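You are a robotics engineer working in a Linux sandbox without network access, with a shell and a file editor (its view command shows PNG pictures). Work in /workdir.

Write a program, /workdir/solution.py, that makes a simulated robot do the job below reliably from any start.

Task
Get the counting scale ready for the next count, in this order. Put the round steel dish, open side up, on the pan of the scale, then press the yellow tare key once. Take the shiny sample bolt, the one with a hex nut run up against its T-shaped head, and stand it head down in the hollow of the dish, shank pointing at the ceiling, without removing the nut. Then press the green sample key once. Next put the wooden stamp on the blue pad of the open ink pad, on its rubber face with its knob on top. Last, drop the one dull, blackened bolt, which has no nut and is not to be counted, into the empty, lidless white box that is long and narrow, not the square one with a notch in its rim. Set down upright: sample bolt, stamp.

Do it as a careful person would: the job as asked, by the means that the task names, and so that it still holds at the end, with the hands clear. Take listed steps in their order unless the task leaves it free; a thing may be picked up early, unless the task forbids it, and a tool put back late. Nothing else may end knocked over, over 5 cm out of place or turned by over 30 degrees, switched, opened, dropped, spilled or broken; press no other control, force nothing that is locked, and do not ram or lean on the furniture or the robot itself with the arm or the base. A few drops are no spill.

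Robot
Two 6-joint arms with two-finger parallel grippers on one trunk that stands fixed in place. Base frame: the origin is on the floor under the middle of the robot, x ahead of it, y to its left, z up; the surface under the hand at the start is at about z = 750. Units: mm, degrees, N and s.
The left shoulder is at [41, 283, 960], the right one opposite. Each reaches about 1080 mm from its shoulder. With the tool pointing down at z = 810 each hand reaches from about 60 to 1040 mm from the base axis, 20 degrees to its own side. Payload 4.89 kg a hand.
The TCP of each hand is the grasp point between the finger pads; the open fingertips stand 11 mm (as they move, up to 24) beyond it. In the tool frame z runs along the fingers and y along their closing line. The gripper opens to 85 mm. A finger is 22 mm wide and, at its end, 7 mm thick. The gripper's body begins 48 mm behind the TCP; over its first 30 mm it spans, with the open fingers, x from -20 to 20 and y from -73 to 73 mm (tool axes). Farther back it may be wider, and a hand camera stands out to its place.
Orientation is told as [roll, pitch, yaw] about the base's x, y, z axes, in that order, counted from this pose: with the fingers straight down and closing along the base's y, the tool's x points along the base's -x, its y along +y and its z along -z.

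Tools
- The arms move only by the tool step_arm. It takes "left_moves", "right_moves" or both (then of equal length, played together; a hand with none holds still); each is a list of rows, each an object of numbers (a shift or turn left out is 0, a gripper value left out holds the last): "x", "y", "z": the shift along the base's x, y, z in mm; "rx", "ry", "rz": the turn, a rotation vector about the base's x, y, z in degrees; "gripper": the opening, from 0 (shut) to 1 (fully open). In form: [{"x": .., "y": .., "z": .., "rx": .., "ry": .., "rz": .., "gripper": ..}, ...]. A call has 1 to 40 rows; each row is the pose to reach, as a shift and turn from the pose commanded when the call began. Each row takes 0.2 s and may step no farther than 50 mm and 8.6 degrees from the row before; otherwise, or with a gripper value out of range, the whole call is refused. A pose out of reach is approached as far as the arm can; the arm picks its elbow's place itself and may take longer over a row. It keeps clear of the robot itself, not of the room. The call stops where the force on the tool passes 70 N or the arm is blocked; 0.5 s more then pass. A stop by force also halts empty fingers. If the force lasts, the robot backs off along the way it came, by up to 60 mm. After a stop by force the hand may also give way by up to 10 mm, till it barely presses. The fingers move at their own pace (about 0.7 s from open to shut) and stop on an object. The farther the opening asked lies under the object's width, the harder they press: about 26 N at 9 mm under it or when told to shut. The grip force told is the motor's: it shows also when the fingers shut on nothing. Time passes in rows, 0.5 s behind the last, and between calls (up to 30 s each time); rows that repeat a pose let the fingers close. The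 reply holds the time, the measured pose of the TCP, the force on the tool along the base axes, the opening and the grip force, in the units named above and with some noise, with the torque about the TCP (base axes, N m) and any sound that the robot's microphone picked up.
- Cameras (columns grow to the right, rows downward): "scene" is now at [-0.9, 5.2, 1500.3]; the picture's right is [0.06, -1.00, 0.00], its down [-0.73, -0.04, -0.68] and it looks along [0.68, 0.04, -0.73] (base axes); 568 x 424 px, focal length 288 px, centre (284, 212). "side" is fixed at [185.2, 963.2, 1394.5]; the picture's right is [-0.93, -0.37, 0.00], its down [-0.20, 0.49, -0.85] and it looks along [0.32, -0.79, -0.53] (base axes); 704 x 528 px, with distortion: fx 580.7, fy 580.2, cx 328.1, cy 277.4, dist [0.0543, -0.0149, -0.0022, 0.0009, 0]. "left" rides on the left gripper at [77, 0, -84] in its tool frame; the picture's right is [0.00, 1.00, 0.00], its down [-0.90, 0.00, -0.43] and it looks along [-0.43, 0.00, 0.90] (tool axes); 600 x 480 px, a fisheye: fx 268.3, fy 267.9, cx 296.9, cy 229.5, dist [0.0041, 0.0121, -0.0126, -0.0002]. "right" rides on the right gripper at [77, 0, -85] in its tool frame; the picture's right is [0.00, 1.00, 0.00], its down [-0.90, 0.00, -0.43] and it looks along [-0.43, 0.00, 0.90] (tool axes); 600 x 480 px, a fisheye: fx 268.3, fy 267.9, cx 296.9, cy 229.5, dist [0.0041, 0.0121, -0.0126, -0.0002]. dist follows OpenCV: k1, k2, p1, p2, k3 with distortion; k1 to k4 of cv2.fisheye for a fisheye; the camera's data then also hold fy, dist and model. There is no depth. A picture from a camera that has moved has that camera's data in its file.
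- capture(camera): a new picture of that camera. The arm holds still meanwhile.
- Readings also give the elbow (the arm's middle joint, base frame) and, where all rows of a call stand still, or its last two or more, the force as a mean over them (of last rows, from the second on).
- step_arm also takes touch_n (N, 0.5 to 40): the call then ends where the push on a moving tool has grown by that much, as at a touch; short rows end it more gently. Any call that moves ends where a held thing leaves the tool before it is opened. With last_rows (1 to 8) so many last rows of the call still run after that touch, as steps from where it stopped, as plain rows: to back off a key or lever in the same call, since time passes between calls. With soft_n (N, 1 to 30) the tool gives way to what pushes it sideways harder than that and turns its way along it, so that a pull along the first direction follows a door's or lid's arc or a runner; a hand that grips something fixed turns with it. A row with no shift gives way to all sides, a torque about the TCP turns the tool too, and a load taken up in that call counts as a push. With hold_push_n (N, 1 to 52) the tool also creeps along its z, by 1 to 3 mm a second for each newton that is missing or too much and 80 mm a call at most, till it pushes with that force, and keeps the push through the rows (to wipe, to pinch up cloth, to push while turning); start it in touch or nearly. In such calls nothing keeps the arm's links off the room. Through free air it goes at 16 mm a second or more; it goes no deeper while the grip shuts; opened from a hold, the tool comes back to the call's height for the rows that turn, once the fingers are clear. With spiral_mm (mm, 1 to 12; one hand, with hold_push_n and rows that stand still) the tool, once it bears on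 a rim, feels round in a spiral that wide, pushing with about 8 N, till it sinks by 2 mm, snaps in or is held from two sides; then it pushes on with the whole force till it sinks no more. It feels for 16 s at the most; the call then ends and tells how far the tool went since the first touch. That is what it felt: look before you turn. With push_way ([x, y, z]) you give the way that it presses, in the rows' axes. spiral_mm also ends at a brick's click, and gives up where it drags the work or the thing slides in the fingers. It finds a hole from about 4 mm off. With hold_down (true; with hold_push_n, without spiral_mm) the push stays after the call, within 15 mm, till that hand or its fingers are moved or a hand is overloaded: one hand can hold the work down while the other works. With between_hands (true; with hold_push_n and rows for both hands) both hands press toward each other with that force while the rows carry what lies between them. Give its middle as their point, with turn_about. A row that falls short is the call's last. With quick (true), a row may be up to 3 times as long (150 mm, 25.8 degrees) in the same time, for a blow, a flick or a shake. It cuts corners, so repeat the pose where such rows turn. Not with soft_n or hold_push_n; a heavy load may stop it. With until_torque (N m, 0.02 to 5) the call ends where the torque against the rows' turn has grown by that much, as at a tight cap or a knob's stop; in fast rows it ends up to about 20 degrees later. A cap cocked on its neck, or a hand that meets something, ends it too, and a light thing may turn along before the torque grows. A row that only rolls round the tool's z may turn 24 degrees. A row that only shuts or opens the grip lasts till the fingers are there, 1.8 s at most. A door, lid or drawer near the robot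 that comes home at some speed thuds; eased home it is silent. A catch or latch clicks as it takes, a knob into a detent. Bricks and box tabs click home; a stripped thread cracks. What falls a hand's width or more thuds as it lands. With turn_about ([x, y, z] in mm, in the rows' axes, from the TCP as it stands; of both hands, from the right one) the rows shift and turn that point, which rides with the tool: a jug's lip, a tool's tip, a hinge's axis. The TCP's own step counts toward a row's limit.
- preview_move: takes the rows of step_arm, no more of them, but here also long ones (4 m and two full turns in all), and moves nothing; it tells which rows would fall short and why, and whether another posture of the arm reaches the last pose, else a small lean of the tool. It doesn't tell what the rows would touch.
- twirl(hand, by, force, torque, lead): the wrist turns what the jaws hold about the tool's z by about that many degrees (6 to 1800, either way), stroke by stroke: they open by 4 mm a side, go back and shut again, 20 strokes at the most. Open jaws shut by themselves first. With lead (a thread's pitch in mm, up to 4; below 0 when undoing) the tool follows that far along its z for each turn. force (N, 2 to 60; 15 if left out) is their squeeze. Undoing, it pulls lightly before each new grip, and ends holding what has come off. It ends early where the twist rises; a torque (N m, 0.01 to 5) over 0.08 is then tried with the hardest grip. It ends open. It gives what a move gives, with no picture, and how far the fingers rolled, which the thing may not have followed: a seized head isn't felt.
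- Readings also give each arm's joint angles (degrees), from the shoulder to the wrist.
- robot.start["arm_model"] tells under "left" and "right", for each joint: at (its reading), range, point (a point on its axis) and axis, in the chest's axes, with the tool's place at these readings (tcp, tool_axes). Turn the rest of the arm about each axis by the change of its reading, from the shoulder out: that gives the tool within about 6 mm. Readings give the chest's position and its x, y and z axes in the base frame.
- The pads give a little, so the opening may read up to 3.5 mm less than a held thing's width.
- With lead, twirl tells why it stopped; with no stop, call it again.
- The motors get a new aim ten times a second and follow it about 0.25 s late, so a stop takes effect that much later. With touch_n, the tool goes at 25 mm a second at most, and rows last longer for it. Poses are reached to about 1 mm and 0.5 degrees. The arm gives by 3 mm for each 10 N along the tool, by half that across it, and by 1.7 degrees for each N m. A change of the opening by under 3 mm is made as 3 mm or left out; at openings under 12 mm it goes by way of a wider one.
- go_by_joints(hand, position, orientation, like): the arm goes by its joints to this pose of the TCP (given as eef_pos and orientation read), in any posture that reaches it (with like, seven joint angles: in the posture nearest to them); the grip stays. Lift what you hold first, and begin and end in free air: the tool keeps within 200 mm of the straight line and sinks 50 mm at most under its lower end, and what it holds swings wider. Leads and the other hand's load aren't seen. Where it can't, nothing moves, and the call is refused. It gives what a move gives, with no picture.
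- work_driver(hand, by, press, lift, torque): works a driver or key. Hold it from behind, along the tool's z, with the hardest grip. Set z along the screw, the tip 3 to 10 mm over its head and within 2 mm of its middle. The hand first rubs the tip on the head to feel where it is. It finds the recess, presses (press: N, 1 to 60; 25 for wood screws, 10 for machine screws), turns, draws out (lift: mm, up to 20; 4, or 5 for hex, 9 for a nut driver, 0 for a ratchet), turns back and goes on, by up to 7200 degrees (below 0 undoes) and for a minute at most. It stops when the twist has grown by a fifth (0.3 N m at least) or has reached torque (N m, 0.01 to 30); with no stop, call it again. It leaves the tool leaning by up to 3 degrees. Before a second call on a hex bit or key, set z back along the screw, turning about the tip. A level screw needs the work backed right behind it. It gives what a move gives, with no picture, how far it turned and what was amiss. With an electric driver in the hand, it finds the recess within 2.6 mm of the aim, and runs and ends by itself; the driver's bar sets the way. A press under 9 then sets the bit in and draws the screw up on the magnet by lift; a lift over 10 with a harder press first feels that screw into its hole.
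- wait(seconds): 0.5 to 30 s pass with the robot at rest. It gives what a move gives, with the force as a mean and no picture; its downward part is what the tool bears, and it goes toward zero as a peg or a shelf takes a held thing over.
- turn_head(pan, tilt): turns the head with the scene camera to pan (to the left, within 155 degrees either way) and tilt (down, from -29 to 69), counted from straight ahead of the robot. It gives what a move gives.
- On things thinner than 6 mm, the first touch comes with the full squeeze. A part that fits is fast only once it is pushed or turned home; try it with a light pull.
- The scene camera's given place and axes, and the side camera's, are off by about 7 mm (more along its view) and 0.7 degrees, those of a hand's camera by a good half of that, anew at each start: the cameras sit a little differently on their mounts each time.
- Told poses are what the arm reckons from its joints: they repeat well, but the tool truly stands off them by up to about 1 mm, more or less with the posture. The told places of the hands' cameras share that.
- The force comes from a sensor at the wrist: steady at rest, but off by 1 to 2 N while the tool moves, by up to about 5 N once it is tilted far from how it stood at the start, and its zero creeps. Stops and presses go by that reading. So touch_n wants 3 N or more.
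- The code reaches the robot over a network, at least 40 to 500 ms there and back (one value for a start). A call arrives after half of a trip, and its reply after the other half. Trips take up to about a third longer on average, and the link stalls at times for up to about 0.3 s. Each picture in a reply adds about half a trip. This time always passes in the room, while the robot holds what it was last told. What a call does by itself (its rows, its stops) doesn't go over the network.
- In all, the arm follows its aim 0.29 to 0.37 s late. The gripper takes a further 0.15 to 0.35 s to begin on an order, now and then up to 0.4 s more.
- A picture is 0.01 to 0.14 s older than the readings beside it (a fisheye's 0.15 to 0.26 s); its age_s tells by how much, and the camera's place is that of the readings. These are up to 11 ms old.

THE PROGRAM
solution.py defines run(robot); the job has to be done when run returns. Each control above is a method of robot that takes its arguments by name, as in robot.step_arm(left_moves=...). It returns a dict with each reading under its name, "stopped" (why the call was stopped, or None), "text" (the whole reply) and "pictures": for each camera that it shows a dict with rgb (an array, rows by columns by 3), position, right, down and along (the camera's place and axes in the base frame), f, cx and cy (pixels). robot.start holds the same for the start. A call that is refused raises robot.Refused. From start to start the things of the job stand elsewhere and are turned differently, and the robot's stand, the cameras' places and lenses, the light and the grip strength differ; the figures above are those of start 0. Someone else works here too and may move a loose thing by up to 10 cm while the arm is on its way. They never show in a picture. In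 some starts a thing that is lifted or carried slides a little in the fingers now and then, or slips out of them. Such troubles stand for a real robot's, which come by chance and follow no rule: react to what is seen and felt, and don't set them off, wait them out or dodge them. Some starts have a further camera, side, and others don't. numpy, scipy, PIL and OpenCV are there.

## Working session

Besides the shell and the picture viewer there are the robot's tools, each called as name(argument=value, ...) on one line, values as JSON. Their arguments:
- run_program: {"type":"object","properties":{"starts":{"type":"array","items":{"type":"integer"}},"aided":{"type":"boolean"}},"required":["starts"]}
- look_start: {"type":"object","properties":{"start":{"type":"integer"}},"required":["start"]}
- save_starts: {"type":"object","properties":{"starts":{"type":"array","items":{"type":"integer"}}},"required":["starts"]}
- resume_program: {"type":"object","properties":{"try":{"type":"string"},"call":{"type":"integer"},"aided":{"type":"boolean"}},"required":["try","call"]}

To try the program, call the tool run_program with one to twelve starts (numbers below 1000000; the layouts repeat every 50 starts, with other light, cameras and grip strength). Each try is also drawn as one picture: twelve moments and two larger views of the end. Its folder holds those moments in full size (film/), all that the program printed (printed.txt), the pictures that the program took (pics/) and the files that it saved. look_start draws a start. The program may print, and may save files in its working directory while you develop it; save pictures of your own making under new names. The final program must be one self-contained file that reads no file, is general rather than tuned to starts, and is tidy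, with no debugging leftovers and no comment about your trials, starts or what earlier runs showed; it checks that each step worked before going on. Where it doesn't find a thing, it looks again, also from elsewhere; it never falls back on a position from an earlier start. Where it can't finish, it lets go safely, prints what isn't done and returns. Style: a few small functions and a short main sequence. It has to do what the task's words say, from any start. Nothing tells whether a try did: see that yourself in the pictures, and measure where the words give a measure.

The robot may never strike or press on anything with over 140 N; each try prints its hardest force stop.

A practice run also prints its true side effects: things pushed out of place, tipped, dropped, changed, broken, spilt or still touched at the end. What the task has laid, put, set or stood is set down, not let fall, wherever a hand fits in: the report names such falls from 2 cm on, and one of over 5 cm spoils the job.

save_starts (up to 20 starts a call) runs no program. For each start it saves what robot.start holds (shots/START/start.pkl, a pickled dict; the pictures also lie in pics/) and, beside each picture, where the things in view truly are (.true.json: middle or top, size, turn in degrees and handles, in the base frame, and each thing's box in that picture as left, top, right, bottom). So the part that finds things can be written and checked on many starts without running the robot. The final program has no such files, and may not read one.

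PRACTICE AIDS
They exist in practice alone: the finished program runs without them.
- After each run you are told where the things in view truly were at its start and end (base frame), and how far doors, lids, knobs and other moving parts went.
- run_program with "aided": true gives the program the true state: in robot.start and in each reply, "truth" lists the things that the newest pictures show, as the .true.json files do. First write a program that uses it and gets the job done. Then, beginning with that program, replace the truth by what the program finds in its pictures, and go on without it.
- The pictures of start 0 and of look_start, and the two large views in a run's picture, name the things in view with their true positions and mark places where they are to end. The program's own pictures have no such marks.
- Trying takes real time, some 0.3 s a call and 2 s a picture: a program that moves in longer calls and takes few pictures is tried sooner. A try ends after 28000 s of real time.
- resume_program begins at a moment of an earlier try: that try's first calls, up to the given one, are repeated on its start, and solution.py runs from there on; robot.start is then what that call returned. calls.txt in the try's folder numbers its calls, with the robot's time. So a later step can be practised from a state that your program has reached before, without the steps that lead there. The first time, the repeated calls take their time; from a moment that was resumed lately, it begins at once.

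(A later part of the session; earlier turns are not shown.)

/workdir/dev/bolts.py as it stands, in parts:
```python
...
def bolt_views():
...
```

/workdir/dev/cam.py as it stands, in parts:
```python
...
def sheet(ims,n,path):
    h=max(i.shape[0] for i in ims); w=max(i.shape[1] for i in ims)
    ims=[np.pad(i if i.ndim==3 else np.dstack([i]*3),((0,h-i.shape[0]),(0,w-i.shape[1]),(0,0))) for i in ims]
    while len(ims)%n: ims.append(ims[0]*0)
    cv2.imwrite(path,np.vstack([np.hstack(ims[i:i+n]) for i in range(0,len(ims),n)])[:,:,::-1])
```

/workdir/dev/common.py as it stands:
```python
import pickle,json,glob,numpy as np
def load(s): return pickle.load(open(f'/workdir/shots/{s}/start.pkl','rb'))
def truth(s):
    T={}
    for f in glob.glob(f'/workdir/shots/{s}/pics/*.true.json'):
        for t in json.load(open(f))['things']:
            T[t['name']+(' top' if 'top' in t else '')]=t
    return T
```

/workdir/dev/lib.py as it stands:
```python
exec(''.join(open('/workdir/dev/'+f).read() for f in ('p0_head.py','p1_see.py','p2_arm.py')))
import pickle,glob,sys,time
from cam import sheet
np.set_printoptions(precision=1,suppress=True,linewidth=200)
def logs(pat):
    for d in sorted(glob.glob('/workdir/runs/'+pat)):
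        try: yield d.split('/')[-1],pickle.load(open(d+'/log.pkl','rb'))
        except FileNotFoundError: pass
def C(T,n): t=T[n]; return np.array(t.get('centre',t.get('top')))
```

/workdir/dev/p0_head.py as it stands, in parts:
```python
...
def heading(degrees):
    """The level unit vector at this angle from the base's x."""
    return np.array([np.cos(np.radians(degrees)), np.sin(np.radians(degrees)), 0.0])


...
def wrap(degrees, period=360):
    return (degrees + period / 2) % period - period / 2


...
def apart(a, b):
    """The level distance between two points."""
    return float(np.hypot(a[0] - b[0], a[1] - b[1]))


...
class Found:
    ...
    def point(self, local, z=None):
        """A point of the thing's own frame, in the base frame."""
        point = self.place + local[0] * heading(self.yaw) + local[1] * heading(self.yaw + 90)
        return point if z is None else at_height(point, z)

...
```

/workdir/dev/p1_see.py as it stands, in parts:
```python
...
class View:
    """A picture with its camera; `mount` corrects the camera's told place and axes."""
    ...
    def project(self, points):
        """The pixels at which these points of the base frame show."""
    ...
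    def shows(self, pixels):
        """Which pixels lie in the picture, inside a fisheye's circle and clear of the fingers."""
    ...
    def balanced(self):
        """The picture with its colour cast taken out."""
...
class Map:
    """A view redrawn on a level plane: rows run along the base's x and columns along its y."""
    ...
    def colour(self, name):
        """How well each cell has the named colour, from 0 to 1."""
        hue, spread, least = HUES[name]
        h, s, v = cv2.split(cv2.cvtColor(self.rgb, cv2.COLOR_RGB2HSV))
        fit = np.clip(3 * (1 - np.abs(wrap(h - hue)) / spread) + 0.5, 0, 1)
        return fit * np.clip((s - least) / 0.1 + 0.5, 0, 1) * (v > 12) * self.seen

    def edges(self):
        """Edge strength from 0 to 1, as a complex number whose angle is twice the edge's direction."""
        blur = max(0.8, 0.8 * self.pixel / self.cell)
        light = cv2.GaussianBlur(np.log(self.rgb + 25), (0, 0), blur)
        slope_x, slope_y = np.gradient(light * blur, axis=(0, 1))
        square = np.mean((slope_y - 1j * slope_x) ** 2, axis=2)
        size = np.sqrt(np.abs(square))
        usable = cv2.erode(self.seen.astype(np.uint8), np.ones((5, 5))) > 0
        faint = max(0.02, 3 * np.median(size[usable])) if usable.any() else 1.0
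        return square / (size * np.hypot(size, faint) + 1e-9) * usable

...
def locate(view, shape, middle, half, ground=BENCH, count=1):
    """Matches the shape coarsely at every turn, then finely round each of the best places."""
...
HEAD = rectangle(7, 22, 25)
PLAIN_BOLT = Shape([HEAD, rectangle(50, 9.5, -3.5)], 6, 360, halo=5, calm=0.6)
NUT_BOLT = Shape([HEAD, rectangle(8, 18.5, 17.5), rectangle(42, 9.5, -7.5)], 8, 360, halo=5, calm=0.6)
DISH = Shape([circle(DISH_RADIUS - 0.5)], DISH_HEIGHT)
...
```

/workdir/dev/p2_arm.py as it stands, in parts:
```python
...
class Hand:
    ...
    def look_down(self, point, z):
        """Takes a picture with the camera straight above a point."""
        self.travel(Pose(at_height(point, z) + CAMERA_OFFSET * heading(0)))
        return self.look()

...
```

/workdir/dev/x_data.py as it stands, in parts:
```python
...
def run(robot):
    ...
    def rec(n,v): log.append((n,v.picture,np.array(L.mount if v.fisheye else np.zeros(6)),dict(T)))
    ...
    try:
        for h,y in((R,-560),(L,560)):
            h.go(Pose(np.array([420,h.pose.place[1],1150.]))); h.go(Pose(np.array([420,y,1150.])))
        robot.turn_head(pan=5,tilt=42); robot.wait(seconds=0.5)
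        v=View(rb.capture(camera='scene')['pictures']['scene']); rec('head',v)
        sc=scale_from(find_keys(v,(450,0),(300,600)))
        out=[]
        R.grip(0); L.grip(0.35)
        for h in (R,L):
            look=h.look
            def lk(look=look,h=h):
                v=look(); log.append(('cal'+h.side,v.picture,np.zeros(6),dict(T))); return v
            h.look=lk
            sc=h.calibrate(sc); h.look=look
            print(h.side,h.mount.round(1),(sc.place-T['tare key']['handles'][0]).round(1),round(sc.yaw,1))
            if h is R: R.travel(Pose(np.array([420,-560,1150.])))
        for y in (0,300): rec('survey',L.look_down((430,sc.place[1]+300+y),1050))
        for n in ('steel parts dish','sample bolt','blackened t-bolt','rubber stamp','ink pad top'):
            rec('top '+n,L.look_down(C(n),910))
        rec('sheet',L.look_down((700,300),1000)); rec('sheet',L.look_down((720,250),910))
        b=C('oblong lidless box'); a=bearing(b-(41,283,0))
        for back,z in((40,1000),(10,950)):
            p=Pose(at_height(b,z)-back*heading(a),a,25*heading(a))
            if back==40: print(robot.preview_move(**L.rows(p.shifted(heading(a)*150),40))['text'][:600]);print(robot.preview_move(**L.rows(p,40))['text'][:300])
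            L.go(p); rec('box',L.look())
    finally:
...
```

View /workdir/dev/m0.png

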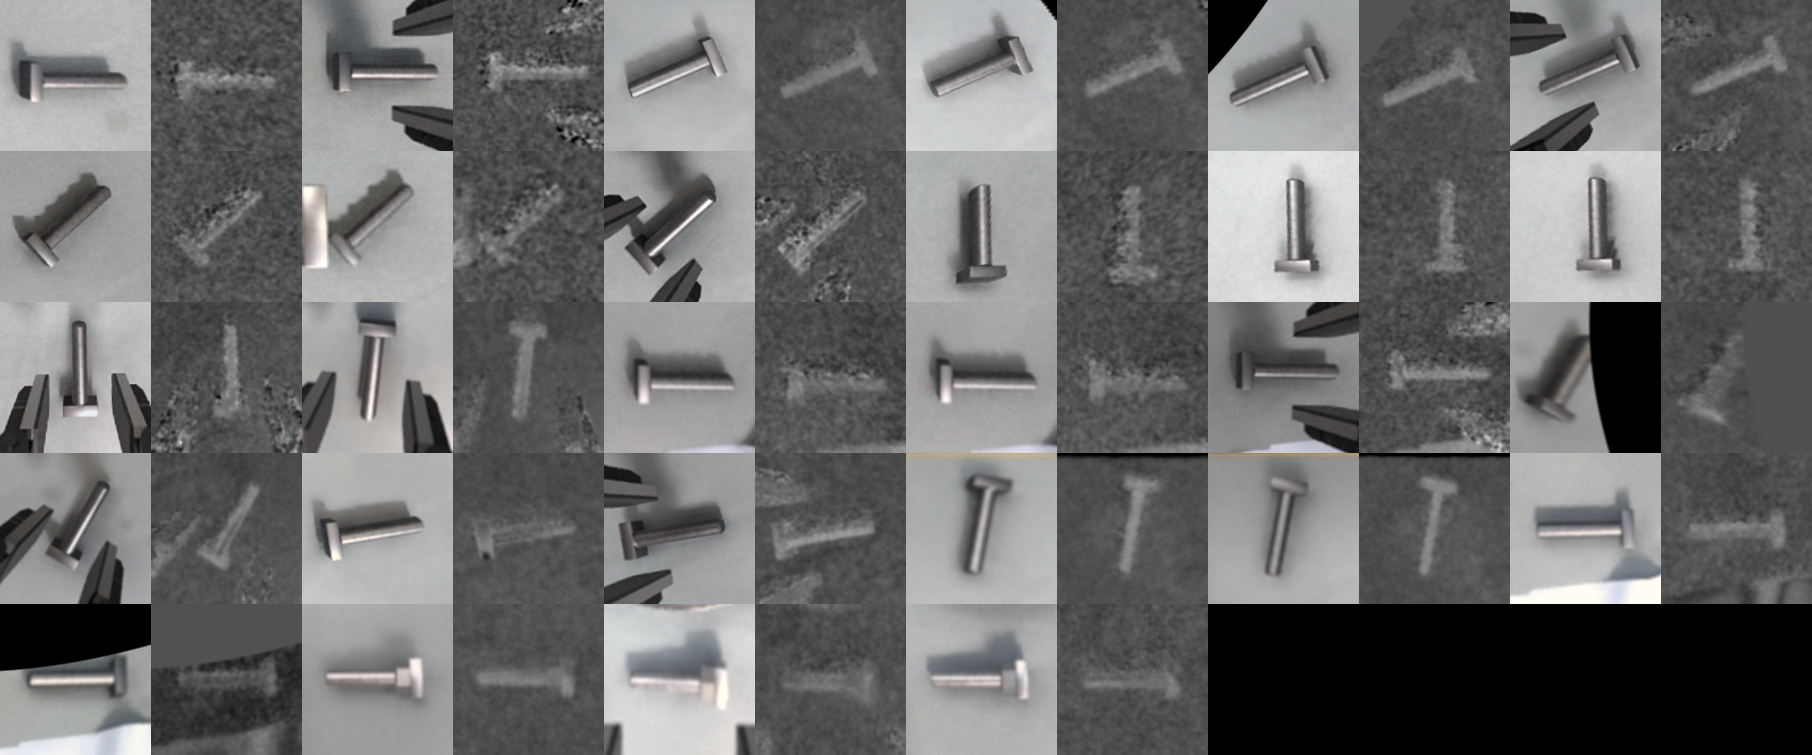

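```bash
cd /workdir/dev; python - <<'E'
s=open('p1_see.py').read()
s=s.replace('''        """How well each cell has the named colour, from 0 to 1."""
''','''        """How well each cell has the named colour, from 0 to 1."""
        if name == "steel":
            return self.steel()
''')
s=s.replace('''    def edges(self):''','''    def steel(self):
        """Steel is less green than the bench round it; shadows are only bluer or yellower."""
        light = np.log(cv2.GaussianBlur(self.rgb, (0, 0), 0.8 * self.pixel / self.cell) + 10)
        tint = np.clip(128 + 1000 * (light @ (0.5, -1, 0.5)), 0, 255)
        ground = cv2.medianBlur(np.uint8(tint), 2 * round(25 / self.cell) + 1)
        return np.clip((tint - ground) / 22, -0.3, 1) * self.seen

    def edges(self):''')
s=s.replace('''6, 360, halo=5, calm=0.6)''','''6, 360, "steel", halo=2.5)''').replace('''8, 360, halo=5, calm=0.6)''','''8, 360, "steel", halo=2.5)''')
open('p1_see.py','w').write(s)
E
cat > t_b2.py <<'E'
from bolts import *
from common import load,truth
def shine(v,f):
    pts=np.array([f.point((a,b)) for a in np.arange(-24,20,2.) for b in (-3,-1.5,0,1.5,3)])
    px=np.float32(v.project(pts))[None]; g=cv2.remap(v.balanced(),px,None,cv2.INTER_LINEAR).mean()
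    pts=np.array([f.place+45*heading(a) for a in range(0,360,6)])
    px=np.float32(v.project(pts))[None]; b=np.median(cv2.remap(v.balanced(),px,None,cv2.INTER_LINEAR).mean(axis=2))
    return g/b,g
if __name__=='__main__':
  B=bolt_views()
  for s in range(0,40,1):
    d=load(s); T=truth(s); v=View(d['pictures']['left'])
    for name in('sample bolt','blackened t-bolt'):
        if name in T and v.shows(v.project(C(T,name)+[[35,0,0],[-35,0,0]])).all() and s%3==0: B.append(('shot%d'%s,name,v,T[name]))
  B.sort(key=lambda b:b[1])
  for run,name,v,t in B:
    c=np.array(t['centre']); yaw=t['yaw']+(180 if name[0]=='b' else 0)
    if name[0]=='b' and run[:3]=='007' and np.linalg.norm(v.place-c)>300: continue
    fs=[locate(v,s,c,40,count=2) for s in ((PLAIN_BOLT,NUT_BOLT) if name[0]=='b' else (NUT_BOLT,PLAIN_BOLT))]
    f=fs[0][0]
    print(run,name[:3],'d%.0f e%.0f a%.0f %.2f/%.2f other %.2f'%(np.linalg.norm(v.place-c),apart(f.place,c),wrap(f.yaw-yaw),f.score,fs[0][1].score,fs[1][0].score),'shine %.2f %.0f'%shine(v,f))
E
python t_b2.py
```

```text
007_start1 bla d213 e2 a1 0.72/0.31 other 0.61 shine 0.56 104
007_start1 bla d150 e6 a0 0.40/0.20 other 0.39 shine 0.74 120
007_start2 bla d160 e4 a-2 0.70/0.33 other 0.57 shine 0.74 133
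007_start2 bla d177 e3 a-2 0.69/0.32 other 0.59 shine 0.65 132
007_start2 bla d217 e7 a0 0.72/0.33 other 0.58 shine 0.72 121
007_start2 bla d151 e4 a1 0.48/0.21 other 0.42 shine 0.65 111
007_start3 bla d178 e4 a1 0.62/0.27 other 0.53 shine 0.52 84
007_start3 bla d299 e4 a1 0.60/0.42 other 0.49 shine 0.65 118
007_start3 bla d151 e12 a-180 0.29/0.20 other 0.27 shine 0.67 111
007_start4 bla d238 e4 a2 0.65/0.28 other 0.51 shine 0.74 129
007_start4 bla d235 e8 a-4 0.69/0.33 other 0.57 shine 0.62 139
007_start4 bla d241 e8 a-2 0.70/0.33 other 0.56 shine 0.64 131
007_start4 bla d150 e18 a2 0.43/0.23 other 0.34 shine 0.61 114
007_start5 bla d150 e5 a0 0.55/0.31 other 0.52 shine 0.79 137
007_start6 bla d235 e4 a3 0.63/0.30 other 0.52 shine 0.71 114
007_start6 bla d239 e3 a2 0.62/0.26 other 0.51 shine 0.70 114
007_start6 bla d150 e5 a2 0.39/0.21 other 0.38 shine 0.65 84
007_start7 bla d272 e9 a5 0.40/0.28 other 0.39 shine 0.64 99
007_start7 bla d147 e12 a-179 0.40/0.24 other 0.34 shine 0.70 108
007_start8 bla d187 e3 a-1 0.59/0.28 other 0.50 shine 0.62 112
007_start8 bla d150 e6 a-180 0.34/0.22 other 0.29 shine 0.49 76
009_start11 bla d477 e4 a-1 0.61/0.35 other 0.50 shine 0.78 136
009_start11 bla d397 e5 a0 0.58/0.23 other 0.48 shine 0.74 131
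009_start11 bla d288 e3 a-1 0.70/0.33 other 0.58 shine 0.77 136
009_start11 bla d240 e2 a1 0.71/0.30 other 0.58 shine 0.68 111
009_start11 bla d347 e10 a-180 0.44/0.23 other 0.38 shine 0.80 138
009_start14 bla d424 e2 a-2 0.53/0.27 other 0.43 shine 0.52 111
009_start14 bla d438 e6 a-2 0.51/0.42 other 0.49 shine 0.44 76
009_start14 bla d236 e1 a-1 0.70/0.31 other 0.57 shine 0.79 145
009_start14 bla d335 e1 a1 0.63/0.29 other 0.51 shine 0.80 148
009_start14 bla d264 e3 a0 0.54/0.40 other 0.46 shine 0.99 161
shot0 bla d505 e12 a-1 0.52/0.30 other 0.45 shine 0.60 101
shot3 bla d488 e7 a0 0.55/0.30 other 0.44 shine 0.74 129
shot6 bla d500 e1 a-1 0.42/0.22 other 0.37 shine 0.76 152
shot9 bla d451 e5 a-1 0.64/0.29 other 0.52 shine 0.75 127
shot12 bla d495 e2 a0 0.53/0.31 other 0.46 shine 0.76 150
shot15 bla d501 e1 a1 0.54/0.24 other 0.45 shine 0.72 125
shot18 bla d469 e5 a0 0.61/0.31 other 0.49 shine 0.72 125
shot21 bla d453 e3 a1 0.63/0.33 other 0.53 shine 0.54 99
shot27 bla d421 e4 a-1 0.61/0.34 other 0.50 shine 0.68 132
shot30 bla d536 e3 a-1 0.57/0.38 other 0.51 shine 0.66 125
shot33 bla d472 e7 a-1 0.65/0.36 other 0.56 shine 0.80 126
shot36 bla d450 e6 a1 0.58/0.28 other 0.50 shine 0.54 112
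009_start11 sam d388 e2 a1 0.57/0.26 other 0.64 shine 0.90 162
009_start11 sam d309 e5 a-1 0.54/0.24 other 0.59 shine 0.80 145
009_start11 sam d238 e2 a-1 0.60/0.25 other 0.65 shine 1.06 167
009_start14 sam d400 e2 a-2 0.49/0.22 other 0.53 shine 0.86 197
009_start14 sam d267 e2 a-1 0.47/0.24 other 0.46 shine 0.90 191
009_start14 sam d234 e0 a-1 0.55/0.21 other 0.57 shine 0.97 172
shot0 sam d526 e11 a3 0.55/0.24 other 0.56 shine 0.81 133
shot3 sam d515 e4 a0 0.55/0.29 other 0.60 shine 0.61 104
shot6 sam d510 e5 a1 0.50/0.22 other 0.51 shine 0.79 141
shot9 sam d508 e8 a0 0.55/0.26 other 0.54 shine 0.76 121
shot12 sam d510 e3 a0 0.53/0.22 other 0.51 shine 0.71 128
shot15 sam d582 e3 a0 0.54/0.23 other 0.56 shine 0.52 79
shot18 sam d513 e3 a2 0.49/0.22 other 0.49 shine 0.69 110
shot21 sam d496 e1 a0 0.42/0.26 other 0.43 shine 0.65 117
shot24 sam d501 e13 a5 0.53/0.27 other 0.55 shine 0.65 117
shot27 sam d511 e4 a-1 0.47/0.23 other 0.46 shine 0.46 78
shot30 sam d573 e4 a-2 0.43/0.20 other 0.45 shine 0.74 130
shot33 sam d538 e8 a3 0.59/0.28 other 0.60 shine 0.76 117
shot36 sam d504 e4 a0 0.56/0.27 other 0.60 shine 0.60 114
shot39 sam d507 e4 a0 0.57/0.25 other 0.58 shine 0.56 89
```

```bash
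cd /workdir/dev; python - <<'E'
s=open('x_data.py').read()
s=s.replace("for h in (R,L):\n            look","for h in (L,):\n            look").replace("            print(h.side,h.mount","            0 and print(h.side,h.mount")
a=s.index("        for n in ('steel parts"); b=s.index("    finally")
s=s[:a]+'''        for n in ('sample bolt','blackened t-bolt'):
            rec('top '+n,L.look_down(C(n),860))
            rec('low '+n,L.look_down(C(n),815))
        o=sc.place-(321,-274,0)
        for p in ((770,370),(800,300)):
            rec('sheet',L.look_down(o[:2]+p,860))
'''+s[b:]
open('x_data2.py','w').write(s)
E
cat p0_head.py p1_see.py p2_arm.py x_data2.py > ../solution.py
```

```text
(no output)
```

run_program(starts=[15,21,27,30,36,39], aided=true)

```text
start 15: the program ran to its end; ended at 99 s after 59 calls; force stops 0; side effects: none; picture: runs/010_start15/film.png
truly, at the start (base frame, mm): steel parts dish middle [377.0, 114.0, 771.0], turned -53.0 degrees; scale pan top [435.0, -200.0, 812.0], turned -90.0 degrees; tare key middle [321.0, -224.0, 789.0], slid to -0.0 (shut 0.0, open 2.0); sample bolt middle [520.0, 52.0, 757.0], turned 90.0 degrees; dish top [377.0, 114.0, 764.0], turned -53.0 degrees; sample key middle [321.0, -250.0, 789.0], slid to -0.0 (shut 0.0, open 2.0); rubber stamp middle [511.0, 570.0, 789.0], turned 102.0 degrees; ink pad top [402.0, 331.0, 764.0], turned 72.0 degrees; blackened t-bolt middle [520.0, 299.0, 755.0], turned -68.0 degrees; oblong lidless box middle [987.0, 276.0, 800.0], turned -139.0 degrees; shipping carton near flap middle [742.0, -140.0, 1113.0], turned to -0.0 degrees (shut 0.0, open 150.0); scale pan middle [435.0, -200.0, 808.0], turned -90.0 degrees; counting scale middle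 [405.0, -200.0, 777.0], turned -90.0 degrees; shipping carton right flap middle [858.0, -274.0, 1119.0], turned to -0.0 degrees (shut 0.0, open 150.0); hex nut middle [520.0, 69.0, 759.0], turned 90.0 degrees; clear key middle [321.0, -277.0, 789.0], slid to -0.0 (shut 0.0, open 2.0)
truly, at the end (base frame, mm): steel parts dish middle [377.0, 114.0, 771.0], turned -53.0 degrees; scale pan top [435.0, -200.0, 812.0], turned -90.0 degrees; tare key middle [321.0, -224.0, 789.0], slid to -0.0 (shut 0.0, open 2.0); sample bolt middle [520.0, 52.0, 757.0], turned 90.0 degrees; dish top [377.0, 114.0, 764.0], turned -53.0 degrees; sample key middle [321.0, -250.0, 789.0], slid to -0.0 (shut 0.0, open 2.0); rubber stamp middle [511.0, 570.0, 789.0], turned 102.0 degrees; ink pad top [402.0, 331.0, 764.0], turned 72.0 degrees; blackened t-bolt middle [520.0, 299.0, 755.0], turned -68.0 degrees; oblong lidless box middle [988.0, 275.0, 800.0], turned -139.0 degrees; t-bolt middle [836.0, 399.0, 755.0], turned 25.0 degrees; oblong lidless box dust flap middle [924.0, 219.0, 869.0], turned to 124.0 degrees (shut 0.0, open 124.0); t-bolt middle [773.0, 378.0, 755.0], turned 70.0 degrees; t-bolt middle [837.0, 445.0, 755.0], turned -50.0 degrees; t-bolt middle [933.0, 451.0, 755.0], turned 125.0 degrees; t-bolt middle [798.0, 425.0, 755.0], turned -72.0 degrees
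truly, parts that move: tare key slides from 0 (shut) to 2 (open) mm: -0 at the start, -0 to -0 on the way, -0 at the end; sample key slides from 0 (shut) to 2 (open) mm: -0 at the start, -0 to -0 on the way, -0 at the end; shipping carton near flap turns from 0 (shut) to 150 (open) degrees: -0 at the start, -0 to -0 on the way, -0 at the end; shipping carton right flap turns from 0 (shut) to 150 (open) degrees: -0 at the start, -0 to -0 on the way, -0 at the end; clear key slides from 0 (shut) to 2 (open) mm: -0 at the start, -0 to -0 on the way, -0 at the end; power key slides from 0 (shut) to 2 (open) mm: -0 at the start, -0 to -0 on the way, -0 at the end; part-filled box left dust flap turns from 0 (shut) to 120 (open) degrees: 120 at the start, 120 to 120 on the way, 120 at the end; part-filled box lid turns from 0 (shut) to 112 (open) degrees: 112 at the start, 112 to 112 on the way, 112 at the end

start 21: the program ran to its end; ended at 91 s after 59 calls; force stops 0; side effects: box near is still touched; picture: runs/010_start21/film.png
truly, at the start (base frame, mm): steel parts dish middle [401.0, -4.0, 771.0], turned 171.0 degrees; scale pan top [435.0, -300.0, 812.0], turned -90.0 degrees; tare key middle [321.0, -324.0, 789.0], slid to -0.0 (shut 0.0, open 2.0); sample bolt middle [520.0, -48.0, 757.0], turned 90.0 degrees; dish top [401.0, -4.0, 764.0], turned 171.0 degrees; sample key middle [321.0, -350.0, 789.0], slid to -0.0 (shut 0.0, open 2.0); rubber stamp middle [557.0, 57.0, 789.0], turned -60.0 degrees; ink pad top [377.0, 234.0, 764.0], turned 11.0 degrees; blackened t-bolt middle [338.0, 117.0, 755.0], turned -2.0 degrees; oblong lidless box middle [987.0, 176.0, 800.0], turned -139.0 degrees; shipping carton near flap middle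 [742.0, -240.0, 1113.0], turned to -0.0 degrees (shut 0.0, open 150.0); shipping carton right flap middle [858.0, -374.0, 1119.0], turned to -0.0 degrees (shut 0.0, open 150.0); shipping carton left flap middle [915.0, -199.0, 1119.0], turned to -0.0 degrees (shut 0.0, open 150.0); scale pan middle [435.0, -300.0, 808.0], turned -90.0 degrees; ink pad middle [370.0, 270.0, 758.0], turned 11.0 degrees; hex nut middle [520.0, -31.0, 759.0], turned 90.0 degrees
truly, at the end (base frame, mm): steel parts dish middle [401.0, -4.0, 771.0], turned 171.0 degrees; scale pan top [435.0, -300.0, 812.0], turned -90.0 degrees; tare key middle [321.0, -324.0, 789.0], slid to -0.0 (shut 0.0, open 2.0); sample bolt middle [520.0, -48.0, 757.0], turned 90.0 degrees; dish top [401.0, -4.0, 764.0], turned 171.0 degrees; sample key middle [321.0, -350.0, 789.0], slid to -0.0 (shut 0.0, open 2.0); rubber stamp middle [557.0, 57.0, 789.0], turned -60.0 degrees; ink pad top [377.0, 234.0, 764.0], turned 11.0 degrees; blackened t-bolt middle [338.0, 117.0, 755.0], turned -2.0 degrees; oblong lidless box middle [990.0, 174.0, 800.0], turned -139.0 degrees; t-bolt middle [836.0, 299.0, 755.0], turned 25.0 degrees; oblong lidless box dust flap middle [926.0, 117.0, 869.0], turned to 124.0 degrees (shut 0.0, open 124.0); t-bolt middle [773.0, 278.0, 755.0], turned 70.0 degrees; t-bolt middle [837.0, 345.0, 755.0], turned -50.0 degrees; t-bolt middle [933.0, 351.0, 755.0], turned 125.0 degrees; t-bolt middle [798.0, 325.0, 755.0], turned -72.0 degrees
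truly, parts that move: tare key slides from 0 (shut) to 2 (open) mm: -0 at the start, -0 to -0 on the way, -0 at the end; sample key slides from 0 (shut) to 2 (open) mm: -0 at the start, -0 to -0 on the way, -0 at the end; shipping carton near flap turns from 0 (shut) to 150 (open) degrees: -0 at the start, -0 to -0 on the way, -0 at the end; shipping carton right flap turns from 0 (shut) to 150 (open) degrees: -0 at the start, -0 to -0 on the way, -0 at the end; shipping carton left flap turns from 0 (shut) to 150 (open) degrees: -0 at the start, -0 to -0 on the way, -0 at the end; clear key slides from 0 (shut) to 2 (open) mm: -0 at the start, -0 to -0 on the way, -0 at the end; power key slides from 0 (shut) to 2 (open) mm: -0 at the start, -0 to -0 on the way, -0 at the end; part-filled box left dust flap turns from 0 (shut) to 120 (open) degrees: 120 at the start, 120 to 120 on the way, 120 at the end

start 27: the program ran to its end; ended at 95 s after 59 calls; force stops 0; side effects: none; picture: runs/010_start27/film.png
truly, at the start (base frame, mm): steel parts dish middle [380.0, 80.0, 771.0], turned -90.0 degrees; scale pan top [435.0, -200.0, 812.0], turned -90.0 degrees; tare key middle [321.0, -224.0, 789.0], slid to -0.0 (shut 0.0, open 2.0); sample bolt middle [520.0, 52.0, 757.0], turned 90.0 degrees; dish top [380.0, 80.0, 764.0], turned -90.0 degrees; sample key middle [321.0, -250.0, 789.0], slid to -0.0 (shut 0.0, open 2.0); rubber stamp middle [515.0, 576.0, 789.0], turned 3.0 degrees; ink pad top [397.0, 275.0, 764.0], turned 19.0 degrees; blackened t-bolt middle [532.0, 253.0, 755.0], turned 145.0 degrees; oblong lidless box middle [987.0, 276.0, 800.0], turned -139.0 degrees; shipping carton near flap middle [742.0, -140.0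, 1113.0], turned to -0.0 degrees (shut 0.0, open 150.0); scale pan middle [435.0, -200.0, 808.0], turned -90.0 degrees; counting scale middle [405.0, -200.0, 777.0], turned -90.0 degrees; hex nut middle [520.0, 69.0, 759.0], turned 90.0 degrees; shipping carton right flap middle [858.0, -274.0, 1119.0], turned to -0.0 degrees (shut 0.0, open 150.0); ink pad middle [385.0, 309.0, 758.0], turned 19.0 degrees
truly, at the end (base frame, mm): steel parts dish middle [380.0, 80.0, 771.0], turned -90.0 degrees; scale pan top [435.0, -200.0, 812.0], turned -90.0 degrees; tare key middle [321.0, -224.0, 789.0], slid to -0.0 (shut 0.0, open 2.0); sample bolt middle [520.0, 52.0, 757.0], turned 90.0 degrees; dish top [380.0, 80.0, 764.0], turned -90.0 degrees; sample key middle [321.0, -250.0, 789.0], slid to -0.0 (shut 0.0, open 2.0); rubber stamp middle [515.0, 576.0, 789.0], turned 3.0 degrees; ink pad top [397.0, 275.0, 764.0], turned 19.0 degrees; blackened t-bolt middle [532.0, 253.0, 755.0], turned 145.0 degrees; oblong lidless box middle [988.0, 275.0, 800.0], turned -139.0 degrees; t-bolt middle [836.0, 399.0, 755.0], turned 25.0 degrees; oblong lidless box dust flap middle [924.0, 219.0, 869.0], turned to 124.0 degrees (shut 0.0, open 124.0); t-bolt middle [773.0, 378.0, 755.0], turned 70.0 degrees; t-bolt middle [837.0, 445.0, 755.0], turned -50.0 degrees; t-bolt middle [933.0, 451.0, 755.0], turned 125.0 degrees; t-bolt middle [798.0, 425.0, 755.0], turned -72.0 degrees
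truly, parts that move: tare key slides from 0 (shut) to 2 (open) mm: -0 at the start, -0 to -0 on the way, -0 at the end; sample key slides from 0 (shut) to 2 (open) mm: -0 at the start, -0 to -0 on the way, -0 at the end; shipping carton near flap turns from 0 (shut) to 150 (open) degrees: -0 at the start, -0 to -0 on the way, -0 at the end; shipping carton right flap turns from 0 (shut) to 150 (open) degrees: -0 at the start, -0 to -0 on the way, -0 at the end; part-filled box left dust flap turns from 0 (shut) to 120 (open) degrees: 120 at the start, 120 to 120 on the way, 120 at the end; part-filled box lid turns from 0 (shut) to 112 (open) degrees: 112 at the start, 112 to 112 on the way, 112 at the end; part-filled box right dust flap turns from 0 (shut) to 115 (open) degrees: 115 at the start, 115 to 115 on the way, 115 at the end; clear key slides from 0 (shut) to 2 (open) mm: -0 at the start, -0 to -0 on the way, -0 at the end

start 30: the program ran to its end; ended at 81 s after 59 calls; force stops 0; side effects: none; picture: runs/010_start30/film.png
truly, at the start (base frame, mm): steel parts dish middle [406.0, 145.0, 771.0], turned -25.0 degrees; scale pan top [485.0, -200.0, 812.0], turned -90.0 degrees; tare key middle [371.0, -224.0, 789.0], slid to -0.0 (shut 0.0, open 2.0); sample bolt middle [570.0, 52.0, 757.0], turned 90.0 degrees; dish top [406.0, 145.0, 764.0], turned -25.0 degrees; sample key middle [371.0, -250.0, 789.0], slid to -0.0 (shut 0.0, open 2.0); rubber stamp middle [455.0, 508.0, 789.0], turned 162.0 degrees; ink pad top [445.0, 402.0, 764.0], turned 119.0 degrees; blackened t-bolt middle [604.0, 327.0, 755.0], turned 171.0 degrees; oblong lidless box middle [1037.0, 276.0, 800.0], turned -139.0 degrees; shipping carton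 near flap middle [792.0, -140.0, 1113.0], turned to -0.0 degrees (shut 0.0, open 150.0); scale pan middle [485.0, -200.0, 808.0], turned -90.0 degrees; counting scale middle [455.0, -200.0, 777.0], turned -90.0 degrees; shipping carton right flap middle [908.0, -274.0, 1119.0], turned to -0.0 degrees (shut 0.0, open 150.0); shipping carton left flap middle [965.0, -99.0, 1119.0], turned to -0.0 degrees (shut 0.0, open 150.0); hex nut middle [570.0, 69.0, 759.0], turned 90.0 degrees
truly, at the end (base frame, mm): steel parts dish middle [406.0, 145.0, 771.0], turned -25.0 degrees; scale pan top [485.0, -200.0, 812.0], turned -90.0 degrees; tare key middle [371.0, -224.0, 789.0], slid to -0.0 (shut 0.0, open 2.0); sample bolt middle [570.0, 52.0, 757.0], turned 90.0 degrees; dish top [406.0, 145.0, 764.0], turned -25.0 degrees; sample key middle [371.0, -250.0, 789.0], slid to -0.0 (shut 0.0, open 2.0); rubber stamp middle [455.0, 508.0, 789.0], turned 162.0 degrees; ink pad top [445.0, 402.0, 764.0], turned 119.0 degrees; blackened t-bolt middle [604.0, 327.0, 755.0], turned 171.0 degrees; oblong lidless box middle [1038.0, 275.0, 800.0], turned -139.0 degrees; t-bolt middle [886.0, 399.0, 755.0], turned 25.0 degrees; oblong lidless box dust flap middle [974.0, 219.0, 869.0], turned to 124.0 degrees (shut 0.0, open 124.0); t-bolt middle [823.0, 378.0, 755.0], turned 70.0 degrees; t-bolt middle [887.0, 445.0, 755.0], turned -50.0 degrees; t-bolt middle [983.0, 451.0, 755.0], turned 125.0 degrees; t-bolt middle [848.0, 425.0, 755.0], turned -72.0 degrees
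truly, parts that move: tare key slides from 0 (shut) to 2 (open) mm: -0 at the start, -0 to -0 on the way, -0 at the end; sample key slides from 0 (shut) to 2 (open) mm: -0 at the start, -0 to -0 on the way, -0 at the end; shipping carton near flap turns from 0 (shut) to 150 (open) degrees: -0 at the start, -0 to -0 on the way, -0 at the end; shipping carton right flap turns from 0 (shut) to 150 (open) degrees: -0 at the start, -0 to -0 on the way, -0 at the end; shipping carton left flap turns from 0 (shut) to 150 (open) degrees: -0 at the start, -0 to -0 on the way, -0 at the end; clear key slides from 0 (shut) to 2 (open) mm: -0 at the start, -0 to -0 on the way, -0 at the end; power key slides from 0 (shut) to 2 (open) mm: -0 at the start, -0 to -0 on the way, -0 at the end; part-filled box left dust flap turns from 0 (shut) to 120 (open) degrees: 120 at the start, 120 to 120 on the way, 120 at the end

start 36: the program ran to its end; ended at 75 s after 59 calls; force stops 0; side effects: none; picture: runs/010_start36/film.png
truly, at the start (base frame, mm): steel parts dish middle [466.0, 84.0, 771.0], turned 176.0 degrees; scale pan top [485.0, -200.0, 812.0], turned -90.0 degrees; tare key middle [371.0, -224.0, 789.0], slid to -0.0 (shut 0.0, open 2.0); sample bolt middle [570.0, 52.0, 757.0], turned 90.0 degrees; dish top [466.0, 84.0, 764.0], turned 176.0 degrees; sample key middle [371.0, -250.0, 789.0], slid to -0.0 (shut 0.0, open 2.0); rubber stamp middle [484.0, 563.0, 789.0], turned 20.0 degrees; ink pad top [383.0, 333.0, 764.0], turned -35.0 degrees; blackened t-bolt middle [604.0, 228.0, 755.0], turned -69.0 degrees; oblong lidless box middle [1037.0, 276.0, 800.0], turned -139.0 degrees; shipping carton near flap middle [792.0, -140.0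, 1113.0], turned to -0.0 degrees (shut 0.0, open 150.0); scale pan middle [485.0, -200.0, 808.0], turned -90.0 degrees; ink pad middle [404.0, 363.0, 758.0], turned -35.0 degrees; counting scale middle [455.0, -200.0, 777.0], turned -90.0 degrees; hex nut middle [570.0, 69.0, 759.0], turned 90.0 degrees; clear key middle [371.0, -277.0, 789.0], slid to -0.0 (shut 0.0, open 2.0)
truly, at the end (base frame, mm): steel parts dish middle [466.0, 84.0, 771.0], turned 176.0 degrees; scale pan top [485.0, -200.0, 812.0], turned -90.0 degrees; tare key middle [371.0, -224.0, 789.0], slid to -0.0 (shut 0.0, open 2.0); sample bolt middle [570.0, 52.0, 757.0], turned 90.0 degrees; dish top [466.0, 84.0, 764.0], turned 176.0 degrees; sample key middle [371.0, -250.0, 789.0], slid to -0.0 (shut 0.0, open 2.0); rubber stamp middle [484.0, 563.0, 789.0], turned 20.0 degrees; ink pad top [383.0, 333.0, 764.0], turned -35.0 degrees; blackened t-bolt middle [604.0, 228.0, 755.0], turned -69.0 degrees; oblong lidless box middle [1039.0, 274.0, 800.0], turned -139.0 degrees; t-bolt middle [886.0, 399.0, 755.0], turned 25.0 degrees; oblong lidless box dust flap middle [975.0, 218.0, 869.0], turned to 124.0 degrees (shut 0.0, open 124.0); t-bolt middle [823.0, 378.0, 755.0], turned 70.0 degrees; t-bolt middle [887.0, 445.0, 755.0], turned -50.0 degrees; t-bolt middle [983.0, 451.0, 755.0], turned 125.0 degrees; t-bolt middle [848.0, 425.0, 755.0], turned -72.0 degrees
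truly, parts that move: tare key slides from 0 (shut) to 2 (open) mm: -0 at the start, -0 to -0 on the way, -0 at the end; sample key slides from 0 (shut) to 2 (open) mm: -0 at the start, -0 to -0 on the way, -0 at the end; shipping carton near flap turns from 0 (shut) to 150 (open) degrees: -0 at the start, -0 to -0 on the way, -0 at the end; clear key slides from 0 (shut) to 2 (open) mm: -0 at the start, -0 to -0 on the way, -0 at the end; part-filled box left dust flap turns from 0 (shut) to 120 (open) degrees: 120 at the start, 120 to 120 on the way, 120 at the end; part-filled box lid turns from 0 (shut) to 112 (open) degrees: 112 at the start, 112 to 112 on the way, 112 at the end; power key slides from 0 (shut) to 2 (open) mm: -0 at the start, -0 to -0 on the way, -0 at the end; oblong lidless box dust flap turns from 0 (shut) to 124 (open) degrees: 124 at the start, 124 to 124 on the way, 124 at the end

start 39: the program ran to its end; ended at 79 s after 59 calls; force stops 0; side effects: none; picture: runs/010_start39/film.png
truly, at the start (base frame, mm): steel parts dish middle [467.0, 47.0, 771.0], turned 95.0 degrees; scale pan top [485.0, -200.0, 812.0], turned -90.0 degrees; tare key middle [371.0, -224.0, 789.0], slid to -0.0 (shut 0.0, open 2.0); sample bolt middle [570.0, 52.0, 757.0], turned 90.0 degrees; dish top [467.0, 47.0, 764.0], turned 95.0 degrees; sample key middle [371.0, -250.0, 789.0], slid to -0.0 (shut 0.0, open 2.0); rubber stamp middle [521.0, 214.0, 789.0], turned -148.0 degrees; ink pad top [525.0, 491.0, 764.0], turned 1.0 degrees; blackened t-bolt middle [347.0, 219.0, 755.0], turned -119.0 degrees; oblong lidless box middle [1037.0, 276.0, 800.0], turned -139.0 degrees; shipping carton near flap middle [792.0, -140.0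, 1113.0], turned to -0.0 degrees (shut 0.0, open 150.0); scale pan middle [485.0, -200.0, 808.0], turned -90.0 degrees; counting scale middle [455.0, -200.0, 777.0], turned -90.0 degrees; shipping carton right flap middle [908.0, -274.0, 1119.0], turned to -0.0 degrees (shut 0.0, open 150.0); ink pad middle [524.0, 527.0, 758.0], turned 1.0 degrees; free end of the plastic sheet middle [804.0, 339.0, 752.0], its own corners [[659.0, 712.0, 750.0], [757.0, 133.0, 751.0], [1031.0, 85.0, 750.0], [798.0, 693.0, 751.0]], 100% lying open
truly, at the end (base frame, mm): steel parts dish middle [467.0, 47.0, 771.0], turned 95.0 degrees; scale pan top [485.0, -200.0, 812.0], turned -90.0 degrees; tare key middle [371.0, -224.0, 789.0], slid to -0.0 (shut 0.0, open 2.0); sample bolt middle [570.0, 52.0, 757.0], turned 90.0 degrees; dish top [467.0, 47.0, 764.0], turned 95.0 degrees; sample key middle [371.0, -250.0, 789.0], slid to -0.0 (shut 0.0, open 2.0); rubber stamp middle [521.0, 214.0, 789.0], turned -148.0 degrees; ink pad top [525.0, 491.0, 764.0], turned 1.0 degrees; blackened t-bolt middle [347.0, 219.0, 755.0], turned -119.0 degrees; oblong lidless box middle [1038.0, 275.0, 800.0], turned -139.0 degrees; t-bolt middle [886.0, 399.0, 755.0], turned 25.0 degrees; oblong lidless box dust flap middle [974.0, 219.0, 869.0], turned to 124.0 degrees (shut 0.0, open 124.0); t-bolt middle [823.0, 378.0, 755.0], turned 70.0 degrees; t-bolt middle [887.0, 445.0, 755.0], turned -50.0 degrees; t-bolt middle [983.0, 451.0, 755.0], turned 125.0 degrees; t-bolt middle [848.0, 425.0, 755.0], turned -72.0 degrees
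truly, parts that move: tare key slides from 0 (shut) to 2 (open) mm: -0 at the start, -0 to -0 on the way, -0 at the end; sample key slides from 0 (shut) to 2 (open) mm: -0 at the start, -0 to -0 on the way, -0 at the end; shipping carton near flap turns from 0 (shut) to 150 (open) degrees: -0 at the start, -0 to -0 on the way, -0 at the end; shipping carton right flap turns from 0 (shut) to 150 (open) degrees: -0 at the start, -0 to -0 on the way, -0 at the end; clear key slides from 0 (shut) to 2 (open) mm: -0 at the start, -0 to -0 on the way, -0 at the end; power key slides from 0 (shut) to 2 (open) mm: -0 at the start, -0 to -0 on the way, -0 at the end; part-filled box left dust flap turns from 0 (shut) to 120 (open) degrees: 120 at the start, 120 to 120 on the way, 120 at the end; part-filled box lid turns from 0 (shut) to 112 (open) degrees: 112 at the start, 112 to 112 on the way, 112 at the end
```

```bash
cd /workdir/dev; cat > t_b3.py <<'E'
from lib import *
ims=[]
for run,log in logs('010*'):
    first=True
    for n,pic,m,T in log:
        v=View(pic,m)
        if n[:3] in('top','low'): c=C(T,n[4:]); yaw=T[n[4:]]['yaw']
        elif n=='sheet' and first: c=np.array([773,328,755.])+C(T,'scale pan top')*[1,1,0]-[435,-250,0]; first=False
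        else: continue
        M=Map(v,c,45,.5)
        ims.append(np.uint8(np.clip(M.rgb,0,255))); ims.append(np.uint8(np.clip(60+M.steel()*190,0,255)))
sheet(ims,10,'m0.png')
E
python t_b3.py
```

```text
(no output)
```

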